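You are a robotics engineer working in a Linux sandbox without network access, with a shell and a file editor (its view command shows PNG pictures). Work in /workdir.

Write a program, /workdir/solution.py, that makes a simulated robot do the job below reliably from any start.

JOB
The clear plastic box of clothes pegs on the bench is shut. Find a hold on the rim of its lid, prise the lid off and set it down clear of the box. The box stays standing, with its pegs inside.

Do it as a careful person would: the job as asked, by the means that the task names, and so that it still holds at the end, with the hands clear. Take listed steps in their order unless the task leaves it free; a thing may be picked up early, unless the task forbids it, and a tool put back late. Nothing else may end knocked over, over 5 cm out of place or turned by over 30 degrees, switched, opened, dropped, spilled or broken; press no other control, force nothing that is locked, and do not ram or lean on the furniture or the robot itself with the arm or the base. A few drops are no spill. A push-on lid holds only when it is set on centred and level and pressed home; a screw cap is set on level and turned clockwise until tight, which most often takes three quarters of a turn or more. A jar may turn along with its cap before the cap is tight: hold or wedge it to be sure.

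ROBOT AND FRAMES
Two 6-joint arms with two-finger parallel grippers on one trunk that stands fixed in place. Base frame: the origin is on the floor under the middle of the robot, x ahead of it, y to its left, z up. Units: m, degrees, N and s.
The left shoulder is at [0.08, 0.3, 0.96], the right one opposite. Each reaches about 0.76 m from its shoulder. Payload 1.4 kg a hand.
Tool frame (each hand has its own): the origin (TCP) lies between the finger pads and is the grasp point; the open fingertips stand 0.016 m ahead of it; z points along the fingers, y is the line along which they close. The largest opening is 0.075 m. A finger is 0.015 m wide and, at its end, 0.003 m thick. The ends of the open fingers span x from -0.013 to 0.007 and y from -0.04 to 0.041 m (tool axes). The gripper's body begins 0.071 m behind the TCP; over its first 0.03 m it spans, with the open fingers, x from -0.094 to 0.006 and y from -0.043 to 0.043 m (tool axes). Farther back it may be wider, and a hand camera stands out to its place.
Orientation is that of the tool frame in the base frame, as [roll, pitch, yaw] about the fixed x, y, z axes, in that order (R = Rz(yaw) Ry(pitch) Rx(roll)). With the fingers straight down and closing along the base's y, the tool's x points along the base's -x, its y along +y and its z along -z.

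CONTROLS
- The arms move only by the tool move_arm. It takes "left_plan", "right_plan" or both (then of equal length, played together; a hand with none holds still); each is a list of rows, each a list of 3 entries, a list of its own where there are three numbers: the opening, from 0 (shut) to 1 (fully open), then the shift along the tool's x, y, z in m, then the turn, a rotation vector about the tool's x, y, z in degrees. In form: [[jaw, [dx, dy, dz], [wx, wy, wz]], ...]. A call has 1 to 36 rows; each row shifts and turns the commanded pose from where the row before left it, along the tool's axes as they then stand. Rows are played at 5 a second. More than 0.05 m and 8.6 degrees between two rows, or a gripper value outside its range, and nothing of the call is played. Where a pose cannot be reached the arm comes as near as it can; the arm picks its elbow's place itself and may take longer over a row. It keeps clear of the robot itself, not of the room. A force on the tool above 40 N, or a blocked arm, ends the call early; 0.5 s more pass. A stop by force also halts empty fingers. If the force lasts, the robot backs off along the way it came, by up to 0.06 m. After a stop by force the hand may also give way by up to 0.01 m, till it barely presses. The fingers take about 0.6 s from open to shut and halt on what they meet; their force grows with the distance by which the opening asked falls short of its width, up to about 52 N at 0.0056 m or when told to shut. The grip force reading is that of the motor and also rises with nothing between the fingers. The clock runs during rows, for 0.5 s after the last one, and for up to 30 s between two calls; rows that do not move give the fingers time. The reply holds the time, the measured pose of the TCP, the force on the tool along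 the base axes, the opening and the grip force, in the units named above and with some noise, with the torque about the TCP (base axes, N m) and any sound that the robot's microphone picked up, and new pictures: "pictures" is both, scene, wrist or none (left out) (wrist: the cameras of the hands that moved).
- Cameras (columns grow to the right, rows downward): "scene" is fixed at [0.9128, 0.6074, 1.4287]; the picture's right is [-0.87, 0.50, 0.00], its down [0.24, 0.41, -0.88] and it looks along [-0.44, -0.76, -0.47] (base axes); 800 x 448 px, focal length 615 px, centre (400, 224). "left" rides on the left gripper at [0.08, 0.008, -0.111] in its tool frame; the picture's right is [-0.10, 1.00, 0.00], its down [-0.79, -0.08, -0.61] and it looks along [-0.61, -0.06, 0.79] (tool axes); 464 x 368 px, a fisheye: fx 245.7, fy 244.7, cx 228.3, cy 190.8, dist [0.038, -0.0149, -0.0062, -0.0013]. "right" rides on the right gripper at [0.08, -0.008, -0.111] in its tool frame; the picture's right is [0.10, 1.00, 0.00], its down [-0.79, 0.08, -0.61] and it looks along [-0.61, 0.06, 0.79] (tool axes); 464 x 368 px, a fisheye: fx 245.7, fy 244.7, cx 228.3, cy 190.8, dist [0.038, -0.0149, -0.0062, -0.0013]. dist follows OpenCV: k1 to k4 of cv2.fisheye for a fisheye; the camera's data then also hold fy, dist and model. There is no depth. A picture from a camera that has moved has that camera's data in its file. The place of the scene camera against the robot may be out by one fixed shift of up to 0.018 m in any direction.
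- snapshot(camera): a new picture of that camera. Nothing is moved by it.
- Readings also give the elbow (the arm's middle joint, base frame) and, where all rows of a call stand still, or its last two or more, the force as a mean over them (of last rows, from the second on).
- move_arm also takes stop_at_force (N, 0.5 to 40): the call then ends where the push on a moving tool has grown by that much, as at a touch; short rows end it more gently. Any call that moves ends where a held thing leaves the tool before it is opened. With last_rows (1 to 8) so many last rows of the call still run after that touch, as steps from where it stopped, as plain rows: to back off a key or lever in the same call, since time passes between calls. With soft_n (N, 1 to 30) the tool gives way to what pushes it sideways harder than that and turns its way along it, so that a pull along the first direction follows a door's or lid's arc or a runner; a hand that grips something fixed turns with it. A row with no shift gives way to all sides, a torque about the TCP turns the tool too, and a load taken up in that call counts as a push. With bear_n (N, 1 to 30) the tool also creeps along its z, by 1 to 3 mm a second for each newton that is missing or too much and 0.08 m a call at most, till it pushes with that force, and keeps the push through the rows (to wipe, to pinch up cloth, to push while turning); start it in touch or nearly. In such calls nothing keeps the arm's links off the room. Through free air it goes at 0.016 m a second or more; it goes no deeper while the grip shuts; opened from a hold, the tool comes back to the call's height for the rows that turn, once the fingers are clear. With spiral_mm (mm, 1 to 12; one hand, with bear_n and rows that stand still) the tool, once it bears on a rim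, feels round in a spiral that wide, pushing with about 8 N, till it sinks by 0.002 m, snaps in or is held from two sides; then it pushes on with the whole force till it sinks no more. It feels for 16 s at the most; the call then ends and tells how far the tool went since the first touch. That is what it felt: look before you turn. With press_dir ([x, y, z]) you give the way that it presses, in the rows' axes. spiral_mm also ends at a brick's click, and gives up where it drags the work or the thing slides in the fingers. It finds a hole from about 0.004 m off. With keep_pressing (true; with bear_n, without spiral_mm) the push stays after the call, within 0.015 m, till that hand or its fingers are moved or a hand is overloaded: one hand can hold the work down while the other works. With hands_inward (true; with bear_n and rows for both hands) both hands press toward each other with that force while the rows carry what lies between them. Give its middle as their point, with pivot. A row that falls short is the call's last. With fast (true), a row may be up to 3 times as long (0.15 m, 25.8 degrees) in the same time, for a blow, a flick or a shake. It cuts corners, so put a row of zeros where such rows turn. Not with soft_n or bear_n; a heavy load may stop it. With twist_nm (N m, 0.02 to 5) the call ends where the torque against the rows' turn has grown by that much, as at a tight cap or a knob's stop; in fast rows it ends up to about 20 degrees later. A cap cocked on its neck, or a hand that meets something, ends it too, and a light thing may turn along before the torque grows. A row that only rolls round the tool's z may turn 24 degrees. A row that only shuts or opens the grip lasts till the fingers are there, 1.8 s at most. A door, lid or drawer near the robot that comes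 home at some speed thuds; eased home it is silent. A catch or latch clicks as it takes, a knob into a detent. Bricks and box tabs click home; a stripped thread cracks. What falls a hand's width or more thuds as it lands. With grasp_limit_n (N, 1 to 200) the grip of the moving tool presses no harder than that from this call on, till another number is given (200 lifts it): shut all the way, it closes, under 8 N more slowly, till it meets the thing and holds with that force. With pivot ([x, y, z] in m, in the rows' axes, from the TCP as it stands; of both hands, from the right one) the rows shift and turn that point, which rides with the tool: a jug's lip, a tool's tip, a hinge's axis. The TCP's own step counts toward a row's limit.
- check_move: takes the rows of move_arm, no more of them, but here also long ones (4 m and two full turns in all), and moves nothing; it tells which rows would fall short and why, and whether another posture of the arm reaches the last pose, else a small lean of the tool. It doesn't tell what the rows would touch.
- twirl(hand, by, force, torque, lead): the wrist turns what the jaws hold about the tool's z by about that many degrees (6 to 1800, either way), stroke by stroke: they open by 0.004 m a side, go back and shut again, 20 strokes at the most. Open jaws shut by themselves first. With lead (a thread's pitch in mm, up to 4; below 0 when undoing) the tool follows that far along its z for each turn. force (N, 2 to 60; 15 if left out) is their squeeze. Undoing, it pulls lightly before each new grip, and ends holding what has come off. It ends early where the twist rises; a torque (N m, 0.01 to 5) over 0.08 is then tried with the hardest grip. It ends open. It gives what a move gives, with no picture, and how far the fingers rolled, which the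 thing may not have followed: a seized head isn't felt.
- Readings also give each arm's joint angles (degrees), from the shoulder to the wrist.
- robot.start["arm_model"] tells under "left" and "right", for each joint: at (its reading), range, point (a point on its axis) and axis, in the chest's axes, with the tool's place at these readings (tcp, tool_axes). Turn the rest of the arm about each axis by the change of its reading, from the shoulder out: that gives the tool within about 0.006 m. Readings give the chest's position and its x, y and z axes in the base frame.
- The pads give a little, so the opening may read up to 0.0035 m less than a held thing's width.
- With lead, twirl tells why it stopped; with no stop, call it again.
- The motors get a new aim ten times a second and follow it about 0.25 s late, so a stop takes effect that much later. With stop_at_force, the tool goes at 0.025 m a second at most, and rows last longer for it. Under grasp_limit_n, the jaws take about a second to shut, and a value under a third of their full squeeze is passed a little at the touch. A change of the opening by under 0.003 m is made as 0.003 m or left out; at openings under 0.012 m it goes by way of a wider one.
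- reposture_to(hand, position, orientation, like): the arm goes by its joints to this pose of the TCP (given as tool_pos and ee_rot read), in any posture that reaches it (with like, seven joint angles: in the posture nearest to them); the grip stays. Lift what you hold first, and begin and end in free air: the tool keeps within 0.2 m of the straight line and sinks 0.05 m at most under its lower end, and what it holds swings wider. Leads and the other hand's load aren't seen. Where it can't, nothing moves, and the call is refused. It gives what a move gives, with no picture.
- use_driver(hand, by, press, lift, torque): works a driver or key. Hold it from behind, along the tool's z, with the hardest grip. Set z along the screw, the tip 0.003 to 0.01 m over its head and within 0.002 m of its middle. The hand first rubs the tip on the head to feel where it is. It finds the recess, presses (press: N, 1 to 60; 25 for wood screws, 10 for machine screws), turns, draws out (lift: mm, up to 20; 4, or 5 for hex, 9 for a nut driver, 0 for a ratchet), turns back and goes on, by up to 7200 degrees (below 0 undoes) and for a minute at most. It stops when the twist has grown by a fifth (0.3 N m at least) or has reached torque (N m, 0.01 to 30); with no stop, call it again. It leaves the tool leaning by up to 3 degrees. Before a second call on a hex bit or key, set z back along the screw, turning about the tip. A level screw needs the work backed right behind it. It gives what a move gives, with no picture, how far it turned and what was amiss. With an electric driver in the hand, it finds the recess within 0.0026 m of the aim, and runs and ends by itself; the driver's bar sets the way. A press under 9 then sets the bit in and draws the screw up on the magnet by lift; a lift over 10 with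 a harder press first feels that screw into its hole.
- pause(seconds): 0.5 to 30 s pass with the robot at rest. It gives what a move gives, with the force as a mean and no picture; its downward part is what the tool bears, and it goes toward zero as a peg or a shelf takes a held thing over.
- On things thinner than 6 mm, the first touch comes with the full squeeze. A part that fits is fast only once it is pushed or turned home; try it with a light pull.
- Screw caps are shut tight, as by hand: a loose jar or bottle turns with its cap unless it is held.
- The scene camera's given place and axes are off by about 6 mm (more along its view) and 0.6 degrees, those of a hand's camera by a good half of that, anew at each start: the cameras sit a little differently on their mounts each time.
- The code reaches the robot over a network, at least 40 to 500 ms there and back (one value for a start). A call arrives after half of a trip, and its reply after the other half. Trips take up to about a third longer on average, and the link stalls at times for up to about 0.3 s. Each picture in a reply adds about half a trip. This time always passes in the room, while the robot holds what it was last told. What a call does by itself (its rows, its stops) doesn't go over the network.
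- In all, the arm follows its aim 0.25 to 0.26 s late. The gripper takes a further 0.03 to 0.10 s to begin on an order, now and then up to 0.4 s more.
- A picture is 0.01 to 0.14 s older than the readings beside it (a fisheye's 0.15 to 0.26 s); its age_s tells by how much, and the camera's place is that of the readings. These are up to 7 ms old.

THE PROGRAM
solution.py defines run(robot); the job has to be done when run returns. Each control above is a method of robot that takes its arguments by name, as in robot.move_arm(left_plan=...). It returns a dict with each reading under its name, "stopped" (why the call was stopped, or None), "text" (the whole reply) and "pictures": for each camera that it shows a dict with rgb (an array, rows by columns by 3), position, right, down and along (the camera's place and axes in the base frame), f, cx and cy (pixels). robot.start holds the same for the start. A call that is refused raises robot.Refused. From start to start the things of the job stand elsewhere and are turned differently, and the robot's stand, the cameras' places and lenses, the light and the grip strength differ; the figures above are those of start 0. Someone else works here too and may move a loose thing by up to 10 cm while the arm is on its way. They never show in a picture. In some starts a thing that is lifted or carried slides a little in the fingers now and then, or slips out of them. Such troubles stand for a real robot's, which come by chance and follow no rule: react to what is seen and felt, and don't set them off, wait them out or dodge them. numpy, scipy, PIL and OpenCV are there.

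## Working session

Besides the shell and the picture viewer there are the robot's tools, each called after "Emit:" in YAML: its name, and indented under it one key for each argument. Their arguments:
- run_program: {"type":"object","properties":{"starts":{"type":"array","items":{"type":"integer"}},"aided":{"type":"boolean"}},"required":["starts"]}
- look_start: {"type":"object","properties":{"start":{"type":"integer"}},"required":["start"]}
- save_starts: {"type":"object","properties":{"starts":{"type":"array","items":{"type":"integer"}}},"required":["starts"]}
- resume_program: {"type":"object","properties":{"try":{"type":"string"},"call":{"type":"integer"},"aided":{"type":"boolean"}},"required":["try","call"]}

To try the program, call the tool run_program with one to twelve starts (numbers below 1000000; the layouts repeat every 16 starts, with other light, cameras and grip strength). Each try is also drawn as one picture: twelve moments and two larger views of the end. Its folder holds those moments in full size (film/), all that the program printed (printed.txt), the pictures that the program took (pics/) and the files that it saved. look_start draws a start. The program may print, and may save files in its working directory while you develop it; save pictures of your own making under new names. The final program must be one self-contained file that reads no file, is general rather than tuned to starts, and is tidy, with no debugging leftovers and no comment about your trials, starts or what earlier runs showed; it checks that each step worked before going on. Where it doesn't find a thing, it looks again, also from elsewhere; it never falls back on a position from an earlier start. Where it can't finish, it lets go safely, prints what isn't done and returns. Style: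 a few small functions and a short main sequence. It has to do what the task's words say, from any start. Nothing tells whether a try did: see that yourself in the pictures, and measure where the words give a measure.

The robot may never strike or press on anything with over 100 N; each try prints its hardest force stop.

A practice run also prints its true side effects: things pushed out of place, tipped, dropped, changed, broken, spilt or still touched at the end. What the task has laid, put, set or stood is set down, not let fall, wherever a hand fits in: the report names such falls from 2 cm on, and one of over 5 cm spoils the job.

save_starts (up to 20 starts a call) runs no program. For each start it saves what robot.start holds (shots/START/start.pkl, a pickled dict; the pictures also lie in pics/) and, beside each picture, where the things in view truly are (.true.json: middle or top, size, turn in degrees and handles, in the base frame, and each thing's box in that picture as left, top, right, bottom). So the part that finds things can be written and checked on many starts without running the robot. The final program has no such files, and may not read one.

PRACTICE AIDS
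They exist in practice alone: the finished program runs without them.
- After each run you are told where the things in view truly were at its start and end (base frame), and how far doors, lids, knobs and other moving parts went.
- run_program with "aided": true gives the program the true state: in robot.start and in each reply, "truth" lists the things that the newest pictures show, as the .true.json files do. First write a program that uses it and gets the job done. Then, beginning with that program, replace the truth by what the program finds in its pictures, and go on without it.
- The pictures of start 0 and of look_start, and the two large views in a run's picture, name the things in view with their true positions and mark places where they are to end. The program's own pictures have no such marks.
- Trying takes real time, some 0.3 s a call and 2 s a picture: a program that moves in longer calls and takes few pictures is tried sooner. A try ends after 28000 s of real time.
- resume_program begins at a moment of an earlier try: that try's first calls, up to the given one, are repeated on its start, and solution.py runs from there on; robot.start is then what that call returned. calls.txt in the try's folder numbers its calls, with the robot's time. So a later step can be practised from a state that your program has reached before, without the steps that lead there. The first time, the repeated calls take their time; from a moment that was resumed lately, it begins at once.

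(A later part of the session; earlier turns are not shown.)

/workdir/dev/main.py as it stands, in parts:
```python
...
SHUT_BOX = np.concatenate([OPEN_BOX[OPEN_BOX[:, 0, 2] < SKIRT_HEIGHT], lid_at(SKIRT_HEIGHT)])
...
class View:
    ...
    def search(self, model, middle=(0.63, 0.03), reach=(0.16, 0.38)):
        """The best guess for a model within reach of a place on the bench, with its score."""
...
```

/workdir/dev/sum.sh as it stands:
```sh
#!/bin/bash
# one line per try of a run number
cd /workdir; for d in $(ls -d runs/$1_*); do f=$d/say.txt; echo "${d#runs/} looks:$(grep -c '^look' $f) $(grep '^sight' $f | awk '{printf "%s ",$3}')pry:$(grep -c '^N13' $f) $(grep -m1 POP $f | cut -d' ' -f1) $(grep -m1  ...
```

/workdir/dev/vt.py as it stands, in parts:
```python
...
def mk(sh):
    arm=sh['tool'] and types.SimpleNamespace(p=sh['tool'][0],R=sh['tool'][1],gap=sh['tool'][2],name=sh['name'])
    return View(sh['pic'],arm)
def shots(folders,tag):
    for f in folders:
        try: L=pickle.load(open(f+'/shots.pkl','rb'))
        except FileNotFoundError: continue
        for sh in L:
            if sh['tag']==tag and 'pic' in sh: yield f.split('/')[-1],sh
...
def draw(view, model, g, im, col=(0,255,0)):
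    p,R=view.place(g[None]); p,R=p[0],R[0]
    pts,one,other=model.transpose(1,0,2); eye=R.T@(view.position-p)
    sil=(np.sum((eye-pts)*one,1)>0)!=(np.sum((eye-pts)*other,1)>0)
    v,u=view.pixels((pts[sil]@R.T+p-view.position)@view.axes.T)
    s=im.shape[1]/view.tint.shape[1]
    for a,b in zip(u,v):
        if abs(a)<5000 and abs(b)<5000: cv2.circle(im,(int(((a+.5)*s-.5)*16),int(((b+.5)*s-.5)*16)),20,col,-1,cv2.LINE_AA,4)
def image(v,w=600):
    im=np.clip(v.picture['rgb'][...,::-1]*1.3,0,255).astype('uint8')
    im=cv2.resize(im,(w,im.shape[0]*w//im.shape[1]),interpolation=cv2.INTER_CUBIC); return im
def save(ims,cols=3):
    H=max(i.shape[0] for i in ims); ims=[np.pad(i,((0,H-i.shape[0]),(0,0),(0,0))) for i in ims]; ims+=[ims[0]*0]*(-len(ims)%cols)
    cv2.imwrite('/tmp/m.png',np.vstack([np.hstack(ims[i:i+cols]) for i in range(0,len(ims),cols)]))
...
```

Emit:
run_program:
  starts: [1008,2001,3010,4003,5012,6005,7014,8012,9016,10009]

```text
start 1008: the program ran to its end; ended at 73 s after 41 calls; force stops 0; side effects: none; picture: runs/030_start1008/film.png
truly, at the start (base frame, m): storage box middle [0.609, -0.072, 0.897], turned 122.0 degrees; peg jaw middle [0.591, -0.144, 0.844], turned to -0.0 degrees (shut 0.0, open 14.0); clothes peg middle [0.591, -0.137, 0.844], turned -145.0 degrees; peg jaw middle [0.583, -0.12, 0.844], turned to -0.0 degrees (shut 0.0, open 14.0); clothes peg middle [0.584, -0.113, 0.844], turned -147.0 degrees; peg jaw middle [0.568, -0.101, 0.844], turned to -0.0 degrees (shut 0.0, open 14.0); clothes peg middle [0.569, -0.094, 0.844], turned -149.0 degrees; peg jaw middle [0.552, -0.082, 0.844], turned to -0.0 degrees (shut 0.0, open 14.0); clothes peg middle [0.554, -0.075, 0.844], turned -151.0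 degrees; peg jaw middle [0.545, -0.059, 0.844], turned to -0.0 degrees (shut 0.0, open 14.0); clothes peg middle [0.546, -0.052, 0.844], turned -153.0 degrees; storage box lid middle [0.609, -0.072, 0.96], turned 122.0 degrees; peg jaw middle [0.674, -0.092, 0.844], turned to -0.0 degrees (shut 0.0, open 14.0); peg jaw middle [0.659, -0.074, 0.844], turned to -0.0 degrees (shut 0.0, open 14.0); clothes peg middle [0.675, -0.086, 0.844], turned -152.0 degrees; clothes peg middle [0.66, -0.067, 0.844], turned -145.0 degrees
truly, at the end (base frame, m): storage box middle [0.608, -0.078, 0.897], turned 113.0 degrees; storage box lid middle [0.58, 0.258, 0.842], turned -175.0 degrees; peg jaw middle [0.579, -0.147, 0.844], turned to -0.0 degrees (shut 0.0, open 14.0); clothes peg middle [0.58, -0.14, 0.844], turned -154.0 degrees; peg jaw middle [0.575, -0.122, 0.844], turned to -0.0 degrees (shut 0.0, open 14.0); clothes peg middle [0.577, -0.115, 0.844], turned -156.0 degrees; peg jaw middle [0.562, -0.101, 0.844], turned to -0.0 degrees (shut 0.0, open 14.0); clothes peg middle [0.564, -0.094, 0.844], turned -158.0 degrees; peg jaw middle [0.55, -0.08, 0.844], turned to -0.0 degrees (shut 0.0, open 14.0); clothes peg middle [0.552, -0.073, 0.844], turned -160.0 degrees; peg jaw middle [0.546, -0.054, 0.844], turned to -0.0 degrees (shut 0.0, open 14.0); clothes peg middle [0.548, -0.047, 0.844], turned -162.0 degrees
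truly, parts that move: peg jaw turns from 0 (shut) to 14 (open) degrees: -0 at the start, -0 to -0 on the way, -0 at the end; peg jaw turns from 0 (shut) to 14 (open) degrees: -0 at the start, -0 to -0 on the way, -0 at the end; peg jaw turns from 0 (shut) to 14 (open) degrees: -0 at the start, -0 to -0 on the way, -0 at the end; peg jaw turns from 0 (shut) to 14 (open) degrees: -0 at the start, -0 to -0 on the way, -0 at the end; peg jaw turns from 0 (shut) to 14 (open) degrees: -0 at the start, -0 to -0 on the way, -0 at the end; peg jaw turns from 0 (shut) to 14 (open) degrees: -0 at the start, -0 to -0 on the way, -0 at the end; peg jaw turns from 0 (shut) to 14 (open) degrees: -0 at the start, -0 to -0 on the way, -0 at the end; peg jaw turns from 0 (shut) to 14 (open) degrees: -0 at the start, -0 to -0 on the way, -0 at the end
Done: the lid lies on the bench, clear of the box.

start 2001: the program ran to its end; ended at 64 s after 38 calls; force stops 0; side effects: none; picture: runs/030_start2001/film.png
truly, at the start (base frame, m): storage box middle [0.616, 0.006, 0.897], turned -15.0 degrees; peg jaw middle [0.58, 0.071, 0.844], turned to -0.0 degrees (shut 0.0, open 14.0); clothes peg middle [0.585, 0.065, 0.844], turned 78.0 degrees; peg jaw middle [0.602, 0.059, 0.844], turned to -0.0 degrees (shut 0.0, open 14.0); peg jaw middle [0.555, -0.023, 0.844], turned to -0.0 degrees (shut 0.0, open 14.0); clothes peg middle [0.558, -0.029, 0.844], turned 72.0 degrees; clothes peg middle [0.606, 0.053, 0.844], turned 76.0 degrees; peg jaw middle [0.578, -0.027, 0.844], turned to -0.0 degrees (shut 0.0, open 14.0); clothes peg middle [0.583, -0.033, 0.844], turned 78.0 degrees; peg jaw middle [0.626, 0.055, 0.844], turned to -0.0 degrees (shut 0.0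, open 14.0); peg jaw middle [0.602, -0.03, 0.844], turned to -0.0 degrees (shut 0.0, open 14.0); clothes peg middle [0.63, 0.05, 0.844], turned 74.0 degrees; clothes peg middle [0.607, -0.036, 0.844], turned 76.0 degrees; peg jaw middle [0.624, -0.042, 0.844], turned to -0.0 degrees (shut 0.0, open 14.0); clothes peg middle [0.628, -0.048, 0.844], turned 74.0 degrees; peg jaw middle [0.65, 0.052, 0.844], turned to -0.0 degrees (shut 0.0, open 14.0)
truly, at the end (base frame, m): storage box middle [0.619, -0.002, 0.897], turned -12.0 degrees; storage box lid middle [0.655, -0.308, 0.842], turned -89.0 degrees; peg jaw middle [0.581, 0.063, 0.844], turned to -0.0 degrees (shut 0.0, open 14.0); clothes peg middle [0.586, 0.057, 0.844], turned 80.0 degrees; peg jaw middle [0.604, 0.052, 0.844], turned to -0.0 degrees (shut 0.0, open 14.0); peg jaw middle [0.559, -0.034, 0.844], turned to -0.0 degrees (shut 0.0, open 14.0); clothes peg middle [0.563, -0.04, 0.844], turned 74.0 degrees; clothes peg middle [0.608, 0.046, 0.844], turned 78.0 degrees
truly, parts that move: peg jaw turns from 0 (shut) to 14 (open) degrees: -0 at the start, -0 to -0 on the way, -0 at the end; peg jaw turns from 0 (shut) to 14 (open) degrees: -0 at the start, -0 to -0 on the way, -0 at the end; peg jaw turns from 0 (shut) to 14 (open) degrees: -0 at the start, -0 to -0 on the way, -0 at the end; peg jaw turns from 0 (shut) to 14 (open) degrees: -0 at the start, -0 to -0 on the way, -0 at the end; peg jaw turns from 0 (shut) to 14 (open) degrees: -0 at the start, -0 to -0 on the way, -0 at the end; peg jaw turns from 0 (shut) to 14 (open) degrees: -0 at the start, -0 to -0 on the way, -0 at the end; peg jaw turns from 0 (shut) to 14 (open) degrees: -0 at the start, -0 to -0 on the way, -0 at the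 end; peg jaw turns from 0 (shut) to 14 (open) degrees: -0 at the start, -0 to -0 on the way, -0 at the end
Done: the lid lies on the bench, clear of the box.

start 3010: the program ran to its end; ended at 74 s after 40 calls; force stops 0; side effects: none; picture: runs/030_start3010/film.png
truly, at the start (base frame, m): storage box middle [0.59, 0.149, 0.897], turned 104.0 degrees; clothes peg middle [0.537, 0.188, 0.844], turned -171.0 degrees; peg jaw middle [0.533, 0.181, 0.844], turned to -0.0 degrees (shut 0.0, open 14.0); clothes peg middle [0.536, 0.163, 0.844], turned -169.0 degrees; peg jaw middle [0.533, 0.157, 0.844], turned to -0.0 degrees (shut 0.0, open 14.0); clothes peg middle [0.545, 0.14, 0.844], turned -167.0 degrees; peg jaw middle [0.542, 0.134, 0.844], turned to -0.0 degrees (shut 0.0, open 14.0); clothes peg middle [0.554, 0.118, 0.844], turned -165.0 degrees; clothes peg middle [0.623, 0.209, 0.844], turned -169.0 degrees; peg jaw middle [0.619, 0.203, 0.844], turned to -0.0 degrees (shut 0.0, open 14.0); peg jaw middle [0.551, 0.111, 0.844], turned to -0.0 degrees (shut 0.0, open 14.0); storage box lid middle [0.59, 0.149, 0.96], turned 104.0 degrees; clothes peg middle [0.553, 0.093, 0.844], turned -163.0 degrees; clothes peg middle [0.632, 0.186, 0.844], turned -167.0 degrees; peg jaw middle [0.628, 0.18, 0.844], turned to -0.0 degrees (shut 0.0, open 14.0); peg jaw middle [0.551, 0.086, 0.844], turned to -0.0 degrees (shut 0.0, open 14.0)
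truly, at the end (base frame, m): storage box middle [0.589, 0.144, 0.897], turned 109.0 degrees; clothes peg middle [0.532, 0.178, 0.844], turned -166.0 degrees; peg jaw middle [0.529, 0.172, 0.844], turned to -0.0 degrees (shut 0.0, open 14.0); clothes peg middle [0.534, 0.153, 0.844], turned -164.0 degrees; peg jaw middle [0.531, 0.147, 0.844], turned to -0.0 degrees (shut 0.0, open 14.0); clothes peg middle [0.545, 0.131, 0.844], turned -162.0 degrees; clothes peg middle [0.616, 0.208, 0.844], turned -164.0 degrees; peg jaw middle [0.542, 0.125, 0.844], turned to -0.0 degrees (shut 0.0, open 14.0); peg jaw middle [0.613, 0.201, 0.844], turned to -0.0 degrees (shut 0.0, open 14.0); clothes peg middle [0.555, 0.109, 0.844], turned -161.0 degrees; clothes peg middle [0.627, 0.186, 0.844], turned -161.0 degrees; peg jaw middle [0.624, 0.179, 0.844], turned to -0.0 degrees (shut 0.0, open 14.0); peg jaw middle [0.553, 0.103, 0.844], turned to -0.0 degrees (shut 0.0, open 14.0); clothes peg middle [0.629, 0.16, 0.844], turned -159.0 degrees; clothes peg middle [0.557, 0.084, 0.844], turned -158.0 degrees; peg jaw middle [0.627, 0.154, 0.844], turned to -0.0 degrees (shut 0.0, open 14.0)
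truly, parts that move: peg jaw turns from 0 (shut) to 14 (open) degrees: -0 at the start, -0 to -0 on the way, -0 at the end; peg jaw turns from 0 (shut) to 14 (open) degrees: -0 at the start, -0 to -0 on the way, -0 at the end; peg jaw turns from 0 (shut) to 14 (open) degrees: -0 at the start, -0 to -0 on the way, -0 at the end; peg jaw turns from 0 (shut) to 14 (open) degrees: -0 at the start, -0 to -0 on the way, -0 at the end; peg jaw turns from 0 (shut) to 14 (open) degrees: -0 at the start, -0 to -0 on the way, -0 at the end; peg jaw turns from 0 (shut) to 14 (open) degrees: -0 at the start, -0 to -0 on the way, -0 at the end; peg jaw turns from 0 (shut) to 14 (open) degrees: -0 at the start, -0 to -0 on the way, -0 at the end; peg jaw turns from 0 (shut) to 14 (open) degrees: -0 at the start, -0 to -0 on the way, -0 at the end
Done: the lid lies on the bench, clear of the box.

start 4003: the program ran to its end; ended at 65 s after 38 calls; force stops 0; side effects: none; picture: runs/030_start4003/film.png
truly, at the start (base frame, m): storage box middle [0.564, -0.076, 0.897], turned -11.0 degrees; peg jaw middle [0.505, -0.109, 0.844], turned to -0.0 degrees (shut 0.0, open 14.0); clothes peg middle [0.509, -0.115, 0.844], turned 75.0 degrees; peg jaw middle [0.528, -0.112, 0.844], turned to -0.0 degrees (shut 0.0, open 14.0); clothes peg middle [0.533, -0.117, 0.844], turned 82.0 degrees; peg jaw middle [0.553, -0.113, 0.844], turned to -0.0 degrees (shut 0.0, open 14.0); clothes peg middle [0.557, -0.119, 0.844], turned 80.0 degrees; peg jaw middle [0.575, -0.124, 0.844], turned to -0.0 degrees (shut 0.0, open 14.0); clothes peg middle [0.58, -0.129, 0.844], turned 78.0 degrees; peg jaw middle [0.6, -0.125, 0.844], turned to -0.0 degrees (shut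 0.0, open 14.0); clothes peg middle [0.604, -0.131, 0.844], turned 76.0 degrees; storage box lid middle [0.564, -0.076, 0.96], turned -11.0 degrees; peg jaw middle [0.524, -0.014, 0.844], turned to -0.0 degrees (shut 0.0, open 14.0); peg jaw middle [0.547, -0.024, 0.844], turned to -0.0 degrees (shut 0.0, open 14.0); clothes peg middle [0.529, -0.019, 0.844], turned 82.0 degrees; clothes peg middle [0.551, -0.03, 0.844], turned 80.0 degrees
truly, at the end (base frame, m): storage box middle [0.559, -0.077, 0.897], turned -8.0 degrees; peg jaw middle [0.501, -0.113, 0.844], turned to -0.0 degrees (shut 0.0, open 14.0); clothes peg middle [0.506, -0.119, 0.844], turned 78.0 degrees; peg jaw middle [0.525, -0.114, 0.844], turned to -0.0 degrees (shut 0.0, open 14.0); clothes peg middle [0.53, -0.119, 0.844], turned 85.0 degrees; peg jaw middle [0.55, -0.115, 0.844], turned to -0.0 degrees (shut 0.0, open 14.0); clothes peg middle [0.554, -0.12, 0.844], turned 83.0 degrees; peg jaw middle [0.573, -0.124, 0.844], turned to -0.0 degrees (shut 0.0, open 14.0); storage box lid middle [0.654, -0.389, 0.842], turned -88.0 degrees; clothes peg middle [0.578, -0.13, 0.844], turned 81.0 degrees; peg jaw middle [0.598, -0.125, 0.844], turned to -0.0 degrees (shut 0.0, open 14.0); clothes peg middle [0.602, -0.13, 0.844], turned 78.0 degrees; peg jaw middle [0.516, -0.016, 0.844], turned to -0.0 degrees (shut 0.0, open 14.0); peg jaw middle [0.539, -0.026, 0.844], turned to -0.0 degrees (shut 0.0, open 14.0); clothes peg middle [0.521, -0.021, 0.844], turned 84.0 degrees; clothes peg middle [0.544, -0.031, 0.844], turned 82.0 degrees
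truly, parts that move: peg jaw turns from 0 (shut) to 14 (open) degrees: -0 at the start, -0 to -0 on the way, -0 at the end; peg jaw turns from 0 (shut) to 14 (open) degrees: -0 at the start, -0 to -0 on the way, -0 at the end; peg jaw turns from 0 (shut) to 14 (open) degrees: -0 at the start, -0 to -0 on the way, -0 at the end; peg jaw turns from 0 (shut) to 14 (open) degrees: -0 at the start, -0 to -0 on the way, -0 at the end; peg jaw turns from 0 (shut) to 14 (open) degrees: -0 at the start, -0 to -0 on the way, -0 at the end; peg jaw turns from 0 (shut) to 14 (open) degrees: -0 at the start, -0 to -0 on the way, -0 at the end; peg jaw turns from 0 (shut) to 14 (open) degrees: -0 at the start, -0 to -0 on the way, -0 at the end; peg jaw turns from 0 (shut) to 14 (open) degrees: -0 at the start, -0 to -0 on the way, -0 at the end
Done: the lid lies on the bench, clear of the box.

start 5012: the program ran to its end; ended at 74 s after 39 calls; force stops 0; side effects: none; picture: runs/030_start5012/film.png
truly, at the start (base frame, m): storage box middle [0.586, -0.089, 0.897], turned 112.0 degrees; peg jaw middle [0.556, -0.157, 0.844], turned to -0.0 degrees (shut 0.0, open 14.0); clothes peg middle [0.558, -0.15, 0.844], turned -155.0 degrees; peg jaw middle [0.552, -0.132, 0.844], turned to -0.0 degrees (shut 0.0, open 14.0); clothes peg middle [0.554, -0.125, 0.844], turned -157.0 degrees; peg jaw middle [0.54, -0.111, 0.844], turned to -0.0 degrees (shut 0.0, open 14.0); clothes peg middle [0.543, -0.104, 0.844], turned -159.0 degrees; peg jaw middle [0.528, -0.09, 0.844], turned to -0.0 degrees (shut 0.0, open 14.0); clothes peg middle [0.531, -0.083, 0.844], turned -161.0 degrees; peg jaw middle [0.525, -0.065, 0.844], turned to -0.0 degrees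 (shut 0.0, open 14.0); clothes peg middle [0.528, -0.058, 0.844], turned -163.0 degrees; storage box lid middle [0.586, -0.089, 0.96], turned 112.0 degrees; peg jaw middle [0.646, -0.12, 0.844], turned to -0.0 degrees (shut 0.0, open 14.0); clothes peg middle [0.649, -0.113, 0.844], turned -161.0 degrees; peg jaw middle [0.635, -0.099, 0.844], turned to -0.0 degrees (shut 0.0, open 14.0); clothes peg middle [0.637, -0.092, 0.844], turned -154.0 degrees
truly, at the end (base frame, m): storage box middle [0.589, -0.089, 0.897], turned 108.0 degrees; storage box lid middle [0.593, 0.254, 0.842], turned -177.0 degrees; peg jaw middle [0.553, -0.154, 0.844], turned to -0.0 degrees (shut 0.0, open 14.0); clothes peg middle [0.555, -0.148, 0.844], turned -160.0 degrees; peg jaw middle [0.551, -0.129, 0.844], turned to -0.0 degrees (shut 0.0, open 14.0); clothes peg middle [0.553, -0.123, 0.844], turned -162.0 degrees; peg jaw middle [0.541, -0.107, 0.844], turned to -0.0 degrees (shut 0.0, open 14.0); clothes peg middle [0.544, -0.1, 0.844], turned -163.0 degrees; peg jaw middle [0.531, -0.085, 0.844], turned to -0.0 degrees (shut 0.0, open 14.0); clothes peg middle [0.534, -0.078, 0.844], turned -165.0 degrees; peg jaw middle [0.529, -0.06, 0.844], turned to -0.0 degrees (shut 0.0, open 14.0); clothes peg middle [0.532, -0.053, 0.844], turned -167.0 degrees; clothes peg middle [0.65, -0.118, 0.844], turned -167.0 degrees; peg jaw middle [0.636, -0.102, 0.844], turned to -0.0 degrees (shut 0.0, open 14.0); clothes peg middle [0.638, -0.096, 0.844], turned -158.0 degrees; peg jaw middle [0.627, -0.08, 0.844], turned to -0.0 degrees (shut 0.0, open 14.0)
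truly, parts that move: peg jaw turns from 0 (shut) to 14 (open) degrees: -0 at the start, -0 to -0 on the way, -0 at the end; peg jaw turns from 0 (shut) to 14 (open) degrees: -0 at the start, -0 to -0 on the way, -0 at the end; peg jaw turns from 0 (shut) to 14 (open) degrees: -0 at the start, -0 to -0 on the way, -0 at the end; peg jaw turns from 0 (shut) to 14 (open) degrees: -0 at the start, -0 to -0 on the way, -0 at the end; peg jaw turns from 0 (shut) to 14 (open) degrees: -0 at the start, -0 to -0 on the way, -0 at the end; peg jaw turns from 0 (shut) to 14 (open) degrees: -0 at the start, -0 to -0 on the way, -0 at the end; peg jaw turns from 0 (shut) to 14 (open) degrees: -0 at the start, -0 to -0 on the way, -0 at the end; peg jaw turns from 0 (shut) to 14 (open) degrees: -0 at the start, -0 to -0 on the way, -0 at the end
Done: the lid lies on the bench, clear of the box.

start 6005: the program ran to its end; ended at 66 s after 39 calls; force stops 0; side effects: none; picture: runs/030_start6005/film.png
truly, at the start (base frame, m): storage box middle [0.583, -0.004, 0.897], turned -119.0 degrees; peg jaw middle [0.57, 0.063, 0.844], turned to -0.0 degrees (shut 0.0, open 14.0); clothes peg middle [0.563, 0.06, 0.844], turned -33.0 degrees; clothes peg middle [0.518, -0.025, 0.844], turned -32.0 degrees; clothes peg middle [0.596, -0.069, 0.844], turned -34.0 degrees; peg jaw middle [0.525, -0.023, 0.844], turned to -0.0 degrees (shut 0.0, open 14.0); peg jaw middle [0.56, 0.041, 0.844], turned to -0.0 degrees (shut 0.0, open 14.0); clothes peg middle [0.554, 0.038, 0.844], turned -26.0 degrees; peg jaw middle [0.602, -0.067, 0.844], turned to -0.0 degrees (shut 0.0, open 14.0); peg jaw middle [0.551, 0.018, 0.844], turned to -0.0 degrees (shut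 0.0, open 14.0); clothes peg middle [0.527, -0.002, 0.844], turned -30.0 degrees; clothes peg middle [0.544, 0.015, 0.844], turned -28.0 degrees; clothes peg middle [0.613, -0.051, 0.844], turned -32.0 degrees; peg jaw middle [0.534, 0.0, 0.844], turned to -0.0 degrees (shut 0.0, open 14.0); peg jaw middle [0.619, -0.049, 0.844], turned to -0.0 degrees (shut 0.0, open 14.0); clothes peg middle [0.622, -0.028, 0.844], turned -30.0 degrees
truly, at the end (base frame, m): storage box middle [0.585, -0.004, 0.897], turned -114.0 degrees; storage box lid middle [0.63, -0.343, 0.842], turned 176.0 degrees; clothes peg middle [0.521, -0.03, 0.844], turned -27.0 degrees; peg jaw middle [0.565, 0.063, 0.844], turned to -0.0 degrees (shut 0.0, open 14.0); clothes peg middle [0.559, 0.06, 0.844], turned -28.0 degrees; peg jaw middle [0.528, -0.027, 0.844], turned to -0.0 degrees (shut 0.0, open 14.0); clothes peg middle [0.603, -0.068, 0.844], turned -29.0 degrees; peg jaw middle [0.558, 0.04, 0.844], turned to -0.0 degrees (shut 0.0, open 14.0); peg jaw middle [0.61, -0.065, 0.844], turned to -0.0 degrees (shut 0.0, open 14.0); clothes peg middle [0.551, 0.037, 0.844], turned -21.0 degrees; clothes peg middle [0.529, -0.006, 0.844], turned -25.0 degrees; peg jaw middle [0.535, -0.003, 0.844], turned to -0.0 degrees (shut 0.0, open 14.0)
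truly, parts that move: peg jaw turns from 0 (shut) to 14 (open) degrees: -0 at the start, -0 to -0 on the way, -0 at the end; peg jaw turns from 0 (shut) to 14 (open) degrees: -0 at the start, -0 to -0 on the way, -0 at the end; peg jaw turns from 0 (shut) to 14 (open) degrees: -0 at the start, -0 to -0 on the way, -0 at the end; peg jaw turns from 0 (shut) to 14 (open) degrees: -0 at the start, -0 to -0 on the way, -0 at the end; peg jaw turns from 0 (shut) to 14 (open) degrees: -0 at the start, -0 to -0 on the way, -0 at the end; peg jaw turns from 0 (shut) to 14 (open) degrees: -0 at the start, -0 to -0 on the way, -0 at the end; peg jaw turns from 0 (shut) to 14 (open) degrees: -0 at the start, -0 to -0 on the way, -0 at the end; peg jaw turns from 0 (shut) to 14 (open) degrees: -0 at the start, -0 to -0 on the way, -0 at the end
Done: the lid lies on the bench, clear of the box.

start 7014: the program ran to its end; ended at 63 s after 38 calls; force stops 0; side effects: none; picture: runs/030_start7014/film.png
truly, at the start (base frame, m): storage box middle [0.601, -0.016, 0.897], turned -70.0 degrees; clothes peg middle [0.575, -0.079, 0.844], turned 18.0 degrees; peg jaw middle [0.578, -0.073, 0.844], turned to -0.0 degrees (shut 0.0, open 14.0); clothes peg middle [0.564, -0.057, 0.844], turned 20.0 degrees; peg jaw middle [0.566, -0.051, 0.844], turned to -0.0 degrees (shut 0.0, open 14.0); peg jaw middle [0.542, 0.017, 0.844], turned to -0.0 degrees (shut 0.0, open 14.0); clothes peg middle [0.561, -0.033, 0.844], turned 22.0 degrees; clothes peg middle [0.539, 0.01, 0.844], turned 17.0 degrees; peg jaw middle [0.563, -0.026, 0.844], turned to -0.0 degrees (shut 0.0, open 14.0); clothes peg middle [0.55, -0.011, 0.844], turned 24.0 degrees; peg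 jaw middle [0.552, -0.004, 0.844], turned to -0.0 degrees (shut 0.0, open 14.0); peg jaw middle [0.633, 0.051, 0.844], turned to -0.0 degrees (shut 0.0, open 14.0); clothes peg middle [0.631, 0.044, 0.844], turned 23.0 degrees; storage box lid middle [0.601, -0.016, 0.96], turned -70.0 degrees; peg jaw middle [0.636, 0.026, 0.844], turned to -0.0 degrees (shut 0.0, open 14.0); clothes peg middle [0.634, 0.019, 0.844], turned 21.0 degrees
truly, at the end (base frame, m): storage box middle [0.601, -0.008, 0.897], turned -73.0 degrees; storage box lid middle [0.592, 0.336, 0.842], turned -16.0 degrees; clothes peg middle [0.572, -0.072, 0.844], turned 15.0 degrees; peg jaw middle [0.575, -0.065, 0.844], turned to -0.0 degrees (shut 0.0, open 14.0); clothes peg middle [0.562, -0.049, 0.844], turned 16.0 degrees; peg jaw middle [0.544, 0.028, 0.844], turned to -0.0 degrees (shut 0.0, open 14.0); peg jaw middle [0.565, -0.042, 0.844], turned to -0.0 degrees (shut 0.0, open 14.0)
truly, parts that move: peg jaw turns from 0 (shut) to 14 (open) degrees: -0 at the start, -0 to -0 on the way, -0 at the end; peg jaw turns from 0 (shut) to 14 (open) degrees: -0 at the start, -0 to -0 on the way, -0 at the end; peg jaw turns from 0 (shut) to 14 (open) degrees: -0 at the start, -0 to -0 on the way, -0 at the end; peg jaw turns from 0 (shut) to 14 (open) degrees: -0 at the start, -0 to -0 on the way, -0 at the end; peg jaw turns from 0 (shut) to 14 (open) degrees: -0 at the start, -0 to -0 on the way, -0 at the end; peg jaw turns from 0 (shut) to 14 (open) degrees: -0 at the start, -0 to -0 on the way, -0 at the end; peg jaw turns from 0 (shut) to 14 (open) degrees: -0 at the start, -0 to -0 on the way, -0 at the end; peg jaw turns from 0 (shut) to 14 (open) degrees: -0 at the start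, -0 to -0 on the way, -0 at the end
Done: the lid lies on the bench, clear of the box.

start 8012: the program ran to its end; ended at 177 s after 103 calls; force stops 0; side effects: none; picture: runs/030_start8012/film.png
truly, at the start (base frame, m): storage box middle [0.593, 0.051, 0.897], turned -151.0 degrees; clothes peg middle [0.547, 0.081, 0.844], turned -61.0 degrees; peg jaw middle [0.553, 0.08, 0.844], turned to -0.0 degrees (shut 0.0, open 14.0); clothes peg middle [0.527, 0.067, 0.844], turned -64.0 degrees; peg jaw middle [0.533, 0.065, 0.844], turned to -0.0 degrees (shut 0.0, open 14.0); clothes peg middle [0.57, 0.088, 0.844], turned -59.0 degrees; peg jaw middle [0.577, 0.087, 0.844], turned to -0.0 degrees (shut 0.0, open 14.0); clothes peg middle [0.59, 0.102, 0.844], turned -57.0 degrees; peg jaw middle [0.597, 0.101, 0.844], turned to -0.0 degrees (shut 0.0, open 14.0); clothes peg middle [0.61, 0.116, 0.844], turned -64.0 degrees; peg jaw middle [0.617, 0.115, 0.844], turned to -0.0 degrees (shut 0.0, open 14.0); storage box lid middle [0.593, 0.051, 0.96], turned -151.0 degrees; clothes peg middle [0.57, -0.011, 0.844], turned -66.0 degrees; peg jaw middle [0.577, -0.013, 0.844], turned to -0.0 degrees (shut 0.0, open 14.0); clothes peg middle [0.594, -0.004, 0.844], turned -64.0 degrees; peg jaw middle [0.601, -0.006, 0.844], turned to -0.0 degrees (shut 0.0, open 14.0)
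truly, at the end (base frame, m): storage box middle [0.593, 0.042, 0.897], turned -157.0 degrees; storage box lid middle [0.555, 0.196, 0.92], turned -161.0 degrees; clothes peg middle [0.528, 0.065, 0.844], turned -69.0 degrees; peg jaw middle [0.535, 0.063, 0.844], turned to -0.0 degrees (shut 0.0, open 14.0); clothes peg middle [0.549, 0.078, 0.844], turned -67.0 degrees; peg jaw middle [0.556, 0.076, 0.844], turned to -0.0 degrees (shut 0.0, open 14.0); clothes peg middle [0.574, 0.082, 0.844], turned -65.0 degrees; clothes peg middle [0.595, 0.094, 0.844], turned -63.0 degrees; peg jaw middle [0.602, 0.092, 0.844], turned to -0.0 degrees (shut 0.0, open 14.0); clothes peg middle [0.616, 0.106, 0.844], turned -70.0 degrees; clothes peg middle [0.563, -0.018, 0.844], turned -72.0 degrees; peg jaw middle [0.57, -0.02, 0.844], turned to -0.0 degrees (shut 0.0, open 14.0); clothes peg middle [0.588, -0.014, 0.844], turned -70.0 degrees; peg jaw middle [0.595, -0.016, 0.844], turned to -0.0 degrees (shut 0.0, open 14.0); clothes peg middle [0.609, -0.001, 0.844], turned -68.0 degrees
truly, parts that move: peg jaw turns from 0 (shut) to 14 (open) degrees: -0 at the start, -0 to -0 on the way, -0 at the end; peg jaw turns from 0 (shut) to 14 (open) degrees: -0 at the start, -0 to -0 on the way, -0 at the end; peg jaw turns from 0 (shut) to 14 (open) degrees: -0 at the start, -0 to -0 on the way, -0 at the end; peg jaw turns from 0 (shut) to 14 (open) degrees: -0 at the start, -0 to -0 on the way, -0 at the end; peg jaw turns from 0 (shut) to 14 (open) degrees: -0 at the start, -0 to -0 on the way, -0 at the end; peg jaw turns from 0 (shut) to 14 (open) degrees: -0 at the start, -0 to -0 on the way, -0 at the end; peg jaw turns from 0 (shut) to 14 (open) degrees: -0 at the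 start, -0 to -0 on the way, -0 at the end; peg jaw turns from 0 (shut) to 14 (open) degrees: -0 at the start, -0 to -0 on the way, -0 at the end
Letting go: a move was stopped (stopped in row 6 (left hand): the held thing left the tool; the commanded pose is now the measured one).
Letting go: the shut box is not to be seen.
Letting go: the shut box is not to be seen.
Letting go: the shut box is not to be seen.
Not done: the lid is not seen lying clear of the box.

start 9016: the program ran to its end; ended at 156 s after 84 calls; force stops 0; side effects: none; picture: runs/030_start9016/film.png
truly, at the start (base frame, m): storage box middle [0.581, 0.037, 0.897], turned -166.0 degrees; clothes peg middle [0.521, 0.07, 0.844], turned -79.0 degrees; peg jaw middle [0.527, 0.067, 0.844], turned to -0.0 degrees (shut 0.0, open 14.0); clothes peg middle [0.544, 0.079, 0.844], turned -77.0 degrees; peg jaw middle [0.551, 0.075, 0.844], turned to -0.0 degrees (shut 0.0, open 14.0); clothes peg middle [0.569, 0.078, 0.844], turned -75.0 degrees; peg jaw middle [0.575, 0.075, 0.844], turned to -0.0 degrees (shut 0.0, open 14.0); clothes peg middle [0.592, 0.087, 0.844], turned -73.0 degrees; peg jaw middle [0.598, 0.084, 0.844], turned to -0.0 degrees (shut 0.0, open 14.0); clothes peg middle [0.614, 0.096, 0.844], turned -80.0 degrees; peg jaw middle [0.62, 0.092, 0.844], turned to -0.0 degrees (shut 0.0, open 14.0); clothes peg middle [0.542, -0.016, 0.844], turned -81.0 degrees; peg jaw middle [0.548, -0.02, 0.844], turned to -0.0 degrees (shut 0.0, open 14.0); storage box lid middle [0.581, 0.037, 0.96], turned -166.0 degrees; clothes peg middle [0.567, -0.017, 0.844], turned -79.0 degrees; peg jaw middle [0.573, -0.02, 0.844], turned to -0.0 degrees (shut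 0.0, open 14.0)
truly, at the end (base frame, m): storage box middle [0.583, -0.045, 0.897], turned -178.0 degrees; storage box lid middle [0.615, 0.275, 0.842], turned -92.0 degrees; clothes peg middle [0.557, -0.052, 0.844], turned -108.0 degrees; clothes peg middle [0.573, -0.051, 0.844], turned -111.0 degrees; peg jaw middle [0.577, -0.057, 0.844], turned to -0.0 degrees (shut 0.0, open 14.0); clothes peg middle [0.591, -0.047, 0.844], turned -112.0 degrees
truly, parts that move: peg jaw turns from 0 (shut) to 14 (open) degrees: -0 at the start, -0 to -0 on the way, -0 at the end; peg jaw turns from 0 (shut) to 14 (open) degrees: -0 at the start, -0 to -0 on the way, -0 at the end; peg jaw turns from 0 (shut) to 14 (open) degrees: -0 at the start, -0 to -0 on the way, -0 at the end; peg jaw turns from 0 (shut) to 14 (open) degrees: -0 at the start, -0 to -0 on the way, -0 at the end; peg jaw turns from 0 (shut) to 14 (open) degrees: -0 at the start, -0 to -0 on the way, -0 at the end; peg jaw turns from 0 (shut) to 14 (open) degrees: -0 at the start, -0 to -0 on the way, -0 at the end; peg jaw turns from 0 (shut) to 14 (open) degrees: -0 at the start, -0 to -0 on the way, -0 at the end; peg jaw turns from 0 (shut) to 14 (open) degrees: -0 at the start, -0 to -0 on the way, -0 at the end
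Letting go: no hold on the rim.
Letting go: no hold on the rim.
Done: the lid lies on the bench, clear of the box.

start 10009: the program ran to its end; ended at 86 s after 44 calls; force stops 0; side effects: none; picture: runs/030_start10009/film.png
truly, at the start (base frame, m): storage box middle [0.583, 0.19, 0.897], turned -33.0 degrees; peg jaw middle [0.516, 0.181, 0.844], turned to -0.0 degrees (shut 0.0, open 14.0); clothes peg middle [0.517, 0.174, 0.844], turned 53.0 degrees; peg jaw middle [0.569, 0.263, 0.844], turned to -0.0 degrees (shut 0.0, open 14.0); clothes peg middle [0.572, 0.256, 0.844], turned 60.0 degrees; peg jaw middle [0.537, 0.17, 0.844], turned to -0.0 degrees (shut 0.0, open 14.0); clothes peg middle [0.539, 0.164, 0.844], turned 60.0 degrees; peg jaw middle [0.586, 0.245, 0.844], turned to -0.0 degrees (shut 0.0, open 14.0); clothes peg middle [0.588, 0.238, 0.844], turned 58.0 degrees; peg jaw middle [0.559, 0.16, 0.844], turned to -0.0 degrees (shut 0.0, open 14.0); clothes peg middle [0.561, 0.153, 0.844], turned 58.0 degrees; peg jaw middle [0.608, 0.234, 0.844], turned to -0.0 degrees (shut 0.0, open 14.0); storage box lid middle [0.583, 0.19, 0.96], turned -33.0 degrees; clothes peg middle [0.61, 0.227, 0.844], turned 56.0 degrees; peg jaw middle [0.576, 0.142, 0.844], turned to -0.0 degrees (shut 0.0, open 14.0); peg jaw middle [0.63, 0.223, 0.844], turned to -0.0 degrees (shut 0.0, open 14.0)
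truly, at the end (base frame, m): storage box middle [0.587, 0.183, 0.897], turned -42.0 degrees; peg jaw middle [0.518, 0.184, 0.844], turned to -0.0 degrees (shut 0.0, open 14.0); clothes peg middle [0.519, 0.177, 0.844], turned 45.0 degrees; peg jaw middle [0.538, 0.17, 0.844], turned to -0.0 degrees (shut 0.0, open 14.0); clothes peg middle [0.539, 0.163, 0.844], turned 52.0 degrees; peg jaw middle [0.558, 0.156, 0.844], turned to -0.0 degrees (shut 0.0, open 14.0); clothes peg middle [0.559, 0.149, 0.844], turned 50.0 degrees; peg jaw middle [0.584, 0.257, 0.844], turned to -0.0 degrees (shut 0.0, open 14.0); clothes peg middle [0.585, 0.25, 0.844], turned 51.0 degrees; peg jaw middle [0.598, 0.236, 0.844], turned to -0.0 degrees (shut 0.0, open 14.0); peg jaw middle [0.572, 0.135, 0.844], turned to -0.0 degrees (shut 0.0, open 14.0); clothes peg middle [0.599, 0.229, 0.844], turned 49.0 degrees; clothes peg middle [0.573, 0.128, 0.844], turned 48.0 degrees; peg jaw middle [0.618, 0.222, 0.844], turned to -0.0 degrees (shut 0.0, open 14.0); clothes peg middle [0.619, 0.215, 0.844], turned 47.0 degrees; peg jaw middle [0.593, 0.121, 0.844], turned to -0.0 degrees (shut 0.0, open 14.0)
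truly, parts that move: peg jaw turns from 0 (shut) to 14 (open) degrees: -0 at the start, -0 to -0 on the way, -0 at the end; peg jaw turns from 0 (shut) to 14 (open) degrees: -0 at the start, -0 to -0 on the way, -0 at the end; peg jaw turns from 0 (shut) to 14 (open) degrees: -0 at the start, -0 to -0 on the way, -0 at the end; peg jaw turns from 0 (shut) to 14 (open) degrees: -0 at the start, -0 to -0 on the way, -0 at the end; peg jaw turns from 0 (shut) to 14 (open) degrees: -0 at the start, -0 to -0 on the way, -0 at the end; peg jaw turns from 0 (shut) to 14 (open) degrees: -0 at the start, -0 to -0 on the way, -0 at the end; peg jaw turns from 0 (shut) to 14 (open) degrees: -0 at the start, -0 to -0 on the way, -0 at the end; peg jaw turns from 0 (shut) to 14 (open) degrees: -0 at the start, -0 to -0 on the way, -0 at the end
Done: the lid lies on the bench, clear of the box.
```

```bash
cd /workdir; dev/sum.sh 030; for n in 8012 9016; do echo "== $n"; grep -v "^N" runs/030_start$n/say.txt | sed 's/  */ /g' | cut -c1-200 | head -24; done; cut -c1-150 runs/030_start8012/calls.txt | sed -n 24,38p; ls runs/030_start8012
```

```text
030_start10009 looks:1 s0.82 s0.64 pry:1 N19 -36 [ 0. -67.] like:-0.1 gap 13.0 lid left 0.8 0.78 [618. 574.] 0.097 
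030_start1008 looks:1 s0.78 s0.71 pry:1 N19 -33 [0. 0.] w0.184 left like:-0.05 gap 12.9 lid left 0.75 0.87 [593. 257.] 0.085 
030_start2001 looks:1 s0.81 s0.65 pry:1 N19 9 [0. 0.] w0.236 right like:0.12 gap 12.5 lid right 0.7 0.82 [ 659. -313.] 0.078 
030_start3010 looks:1 s0.82 s0.69 pry:1 N26 -1 [0. 0.] w0.184 right like:-0.13 gap 12.6 lid left 0.82 0.73 [769. 612.] 0.214 
030_start4003 looks:1 s0.87 s0.65 pry:1 N19 0 [0. 0.] w0.236 right like:0.07 gap 12.6 lid right 0.75 0.87 [ 656. -389.] 0.085 
030_start5012 looks:1 s0.83 s0.71 pry:1 N13 -23 [0. 0.] w0.184 left like:0.06 gap 12.8 lid left 0.75 0.88 [602. 255.] 0.083 
030_start6005 looks:1 s0.76 s0.70 pry:1 N13 21 [0. 0.] w0.184 right like:-0.11 gap 12.6 lid right 0.74 0.87 [ 629. -363.] 0.095 
030_start7014 looks:1 s0.81 s0.69 pry:1 N13 -17 [0. 0.] w0.184 left like:-0.11 gap 12.5 lid left 0.76 0.84 [594. 350.] 0.091 
030_start8012 looks:7 s0.84 s0.66 pry:1 N19 -17 [0. 0.] w0.236 left like:0.06 lid right 0.71 0.35 [ 833. -300.] 0.121 FAILED a move was stopped (stopped in row 6 (left hand): the held thing left the tool; the commanded pose is now the measured one) FAILED the shut box is not to be seen FAILED the shut box is not to be seen FAILED the shut box is not to be seen
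030_start9016 looks:3 s0.87 s0.87 s0.71 s0.88 s0.71 pry:2 N13 -2 [0. 0.] w0.236 left like:0.21 gap 12.7 lid left 0.76 0.86 [609. 265.] 0.105 FAILED no hold on the rim FAILED no hold on the rim
== 8012
look scene s0.85 eat [583. 55.] 28 tilt[ 0.3 -0.3] dz10 | left s0.76 eat [602. 51.] 31 tilt[ 1.5 -3.5] dz-4 | right s0.66 eat [601. 41.] 29 tilt[ 1.3 -1.7] dz-1
sight left s0.84 eat [587. 50.] 210 tilt[-1.7 -3.6] dz10
short gap 45.1 off [-3. 0. -4.] 
pinched gap 12.9 off [ 6. -10. 1.] 
slid -17 [0. 0.] w0.236 left gap 12.9 
sight right s0.66 eat [585. 44.] 188 tilt[2. 1.3] dz2
short gap 12.9 off [-2. -1. 3.] 
slid 17 [0. 0.] w0.236 left gap 12.9 
before left s0.64 eat [582. 43.] 204 tilt[-3.3 -3.5] dz11
lifted gap 12.9 off [ -0. 0. -23.] 
likeness 0.06
FAILED a move was stopped (stopped in row 6 (left hand): the held thing left the tool; the commanded pose is now the measured one)
lid left 0.67 0.51 [654. 192.] 0.001
lid right 0.67 0.36 [ 845. -321.] 0.179
lid left 0.69 0.49 [652. 198.] 0.0
lid right 0.69 0.33 [ 718. -458.] 0.208
look scene s0.51 eat [621. 47.] 21 tilt[-0.2 1.7] dz-1 | left s0.52 eat [601. 26.] 30 tilt[ 4.4 -4.6] dz0 | right s0.52 eat [620. 241.] 116 tilt[0.8 5. ] dz17
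look scene s0.34 eat [476. 172.] 165 tilt[-0.1 0.1] dz-6 | left s0.45 eat [556. 158.] 54 tilt[-4.7 -3.6] dz7 | right s0.53 eat [587. 20.] 19 tilt[ 4.6 -2.2] dz-19
FAILED the shut box is not to be seen
lid left 0.65 0.52 [650. 196.] 0.003
lid right 0.65 0.35 [ 857. -346.] 0.225
lid left 0.69 0.5 [659. 200.] 0.001
lid right 0.69 0.36 [ 832. -317.] 0.129
look scene s0.51 eat [622. 43.] 21 tilt[0.2 1.7] dz1 | left s0.52 eat [597. 28.] 29 tilt[ 4.1 -4.9] dz-2 | right s0.52 eat [599. 288.] 25 tilt[-1.7 0.6] dz9
== 9016
look scene s0.38 eat [ 575. -197.] 121 tilt[ 0.1 -0.4] dz-8 | left s0.78 eat [564. 31.] 13 tilt[ 2.4 -1.3] dz6 | right s0.79 eat [595. 44.] 13 tilt[0.3 3.7] dz-5
sight left s0.87 eat [577. 44.] 194 tilt[ 1.6 -2.5] dz8
short gap 45.1 off [-0. -0. -1.] 
pinched gap 0.0 off [ 4. -7. 7.] 
FAILED no hold on the rim
look scene s0.39 eat [ 573. -187.] 121 tilt[-0.7 -0.6] dz-16 | left s0.78 eat [567. 28.] 12 tilt[ 2.3 -1. ] dz6 | right s0.79 eat [595. 43.] 13 tilt[0.4 3.6] dz-5
sight left s0.87 eat [578. 41.] 193 tilt[ 1.6 -2.7] dz7
short gap 45.1 off [-1. -2. -4.] 
pinched gap 12.2 off [ 3. -9. 8.] 
slid -2 [0. 0.] w0.236 left gap 12.2 
sight right s0.71 eat [594. 46.] 190 tilt[0.4 2.9] dz-0
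short gap 12.2 off [-2. 0. -2.] 
FAILED no hold on the rim
look scene s0.38 eat [ 576. -196.] 121 tilt[-0.1 -0.2] dz-9 | left s0.73 eat [562. -61.] 3 tilt[ 1.9 -1.1] dz1 | right s0.80 eat [586. -56.] 2 tilt[1.2 3.2] dz-9
sight left s0.88 eat [575. -52.] 184 tilt[ 0.9 -3. ] dz8
short gap 45.1 off [-1. -3. 2.] 
pinched gap 13.0 off [ 4. -11. 7.] 
slid -3 [0. 0.] w0.236 left gap 12.7 
sight right s0.71 eat [597. -42.] 182 tilt[0.8 3.3] dz0
short gap 12.7 off [-5. 2. -1.] 
slid 3 [0. 0.] w0.236 left gap 12.7 
before left s0.67 eat [577. -36.] 186 tilt[-0.5 -5.3] dz8
lifted gap 12.7 off [ 0. -0. -30.] 
likeness 0.21
24 42.4 s move_arm
25 44.0 s move_arm
26 47.2 s move_arm
27 48.9 s move_arm
28 49.0 s snapshot
29 51.7 s move_arm
30 51.8 s snapshot
31 54.2 s move_arm
32 57.2 s move_arm
33 58.0 s move_arm
34 59.0 s move_arm
35 59.1 s snapshot
36 59.3 s snapshot
37 59.4 s snapshot
38 66.2 s move_arm
calls.txt
film
film.png
pics
printed.txt
say.txt
shots.pkl
solution.py
```

View /workdir/runs/030_start8012/film.png

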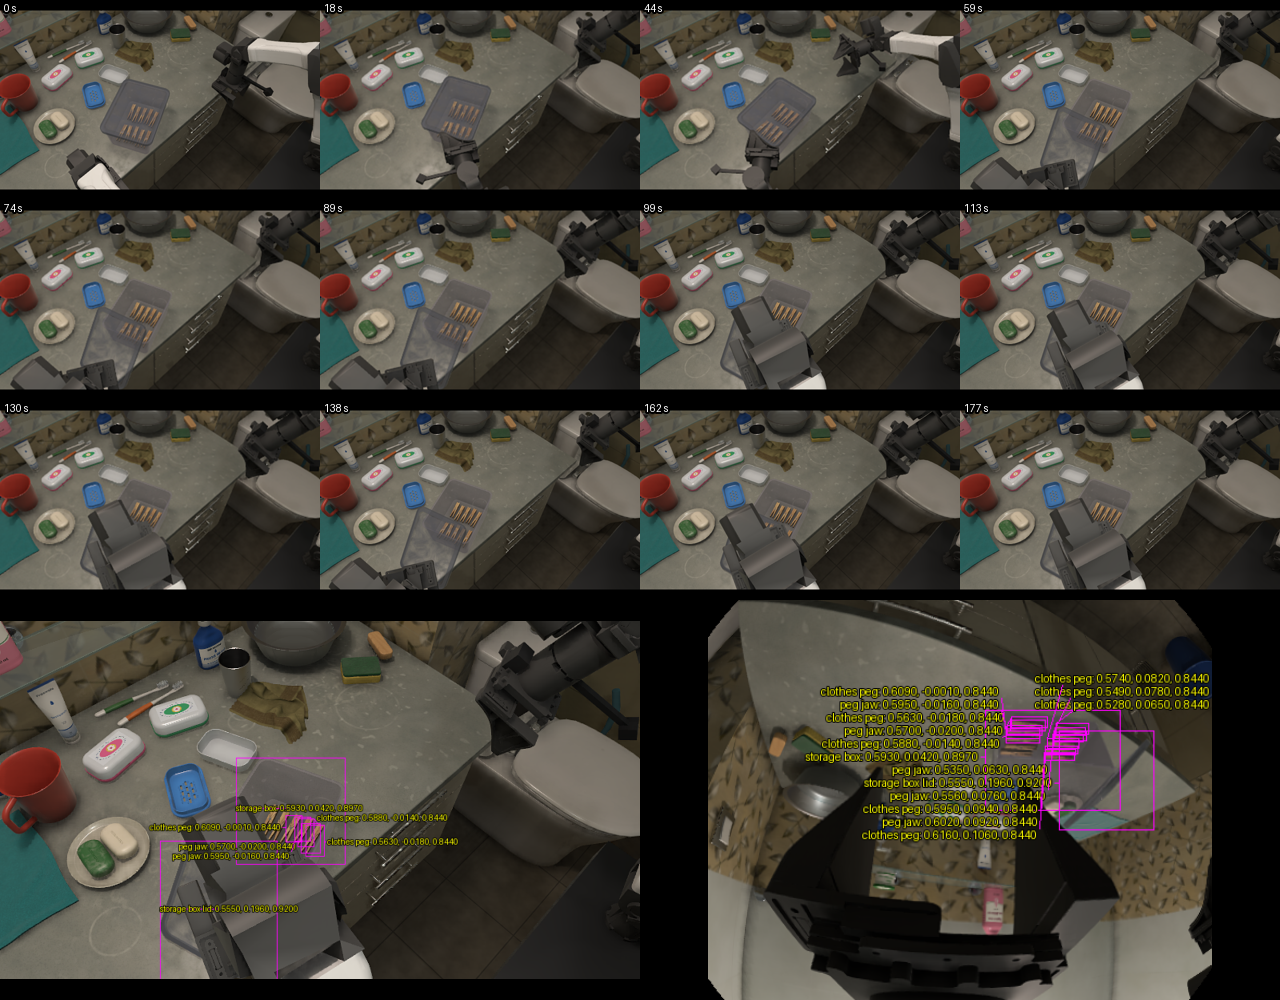

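```bash
cd /workdir; grep -E "^(N|pinch|FAIL)" runs/030_start9016/say.txt | sed 's/  */ /g' | cut -c1-160; cat > dev/t13.py <<'E'
from vt import *
ims=[]
for f,sh in shots(sys.argv[1:],'sight'):
    if sh['name']!='left': continue
    v=mk(sh); g,s=v.search(SHUT_BOX,(.58,0),(.04,.06)); im=image(v,460); draw(v,SHUT_BOX,g,im); ims.append(im)
    print(s,g.round(3))
save(ims,3)
E
python3 dev/t13.py runs/030_start9016
```

```text
pinched gap 0.0 off [ 4. -7. 7.] 
FAILED no hold on the rim
pinched gap 12.2 off [ 3. -9. 8.] 
N7 U0 g59 n-113 t-22 z936 lean 5.7 gap 58.9/0 F 6,-0,-1 B 5,-0 
N5 U5 g59 n-113 t-22 z949 lean 5.4 gap 59.1/2 F 6,-2,6 B 5,4 
N5 U7 g59 n-107 t-24 z967 lean 5.3 gap 58.9/0 F -0,0,1 B 0,-0 stopped in row 4 (left hand): the held thing left the tool; the commanded pose is now the 
N13 U7 g64 n-100 t-33 z979 lean 5.2 gap 65.1/0 F 13,-2,5 B 11,3 
N19 U9 g68 n-95 t-38 z988 lean 5.5 gap 68.0/1 F 20,-0,4 B 16,6 
N26 U11 g72 n-71 t-53 z1027 lean 5.6 gap 70.5/0 F 21,-0,-1 B 23,3 
N33 U13 g75 n18 t-103 z1122 lean 11.2 gap 73.7/0 F 6,1,-13 B 21,6 
N0 U0 g75 n-106 t-24 z962 lean 5.5 gap 74.8/0 F 1,1,-0 B 1,-2 
FAILED no hold on the rim
pinched gap 13.0 off [ 4. -11. 7.] 
N7 U0 g59 n-113 t-20 z938 lean 5.4 gap 59.1/0 F 7,4,-2 B 7,3 
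N5 U5 g59 n-113 t-19 z950 lean 5.0 gap 59.4/2 F 6,-5,8 B 5,5 
N5 U7 g59 n-113 t-19 z952 lean 5.3 gap 59.1/0 F 7,-3,8 B 5,7 
N13 U7 g64 n-108 t-24 z955 lean 5.7 gap 64.5/2 F 12,1,6 B 11,8 POP heard: pop
N0 U0 g64 n-112 t-18 z952 lean 5.8 gap 64.0/0 F 2,-0,-0 B 1,2 POP 
0.8653579860011924 [ 0.577  0.043  0.241  0.028 -0.045  0.008]
0.8669360281442696 [ 0.577  0.04   0.226  0.028 -0.051  0.007]
0.8807082333654728 [ 0.575 -0.051  0.069  0.015 -0.051  0.008]
```

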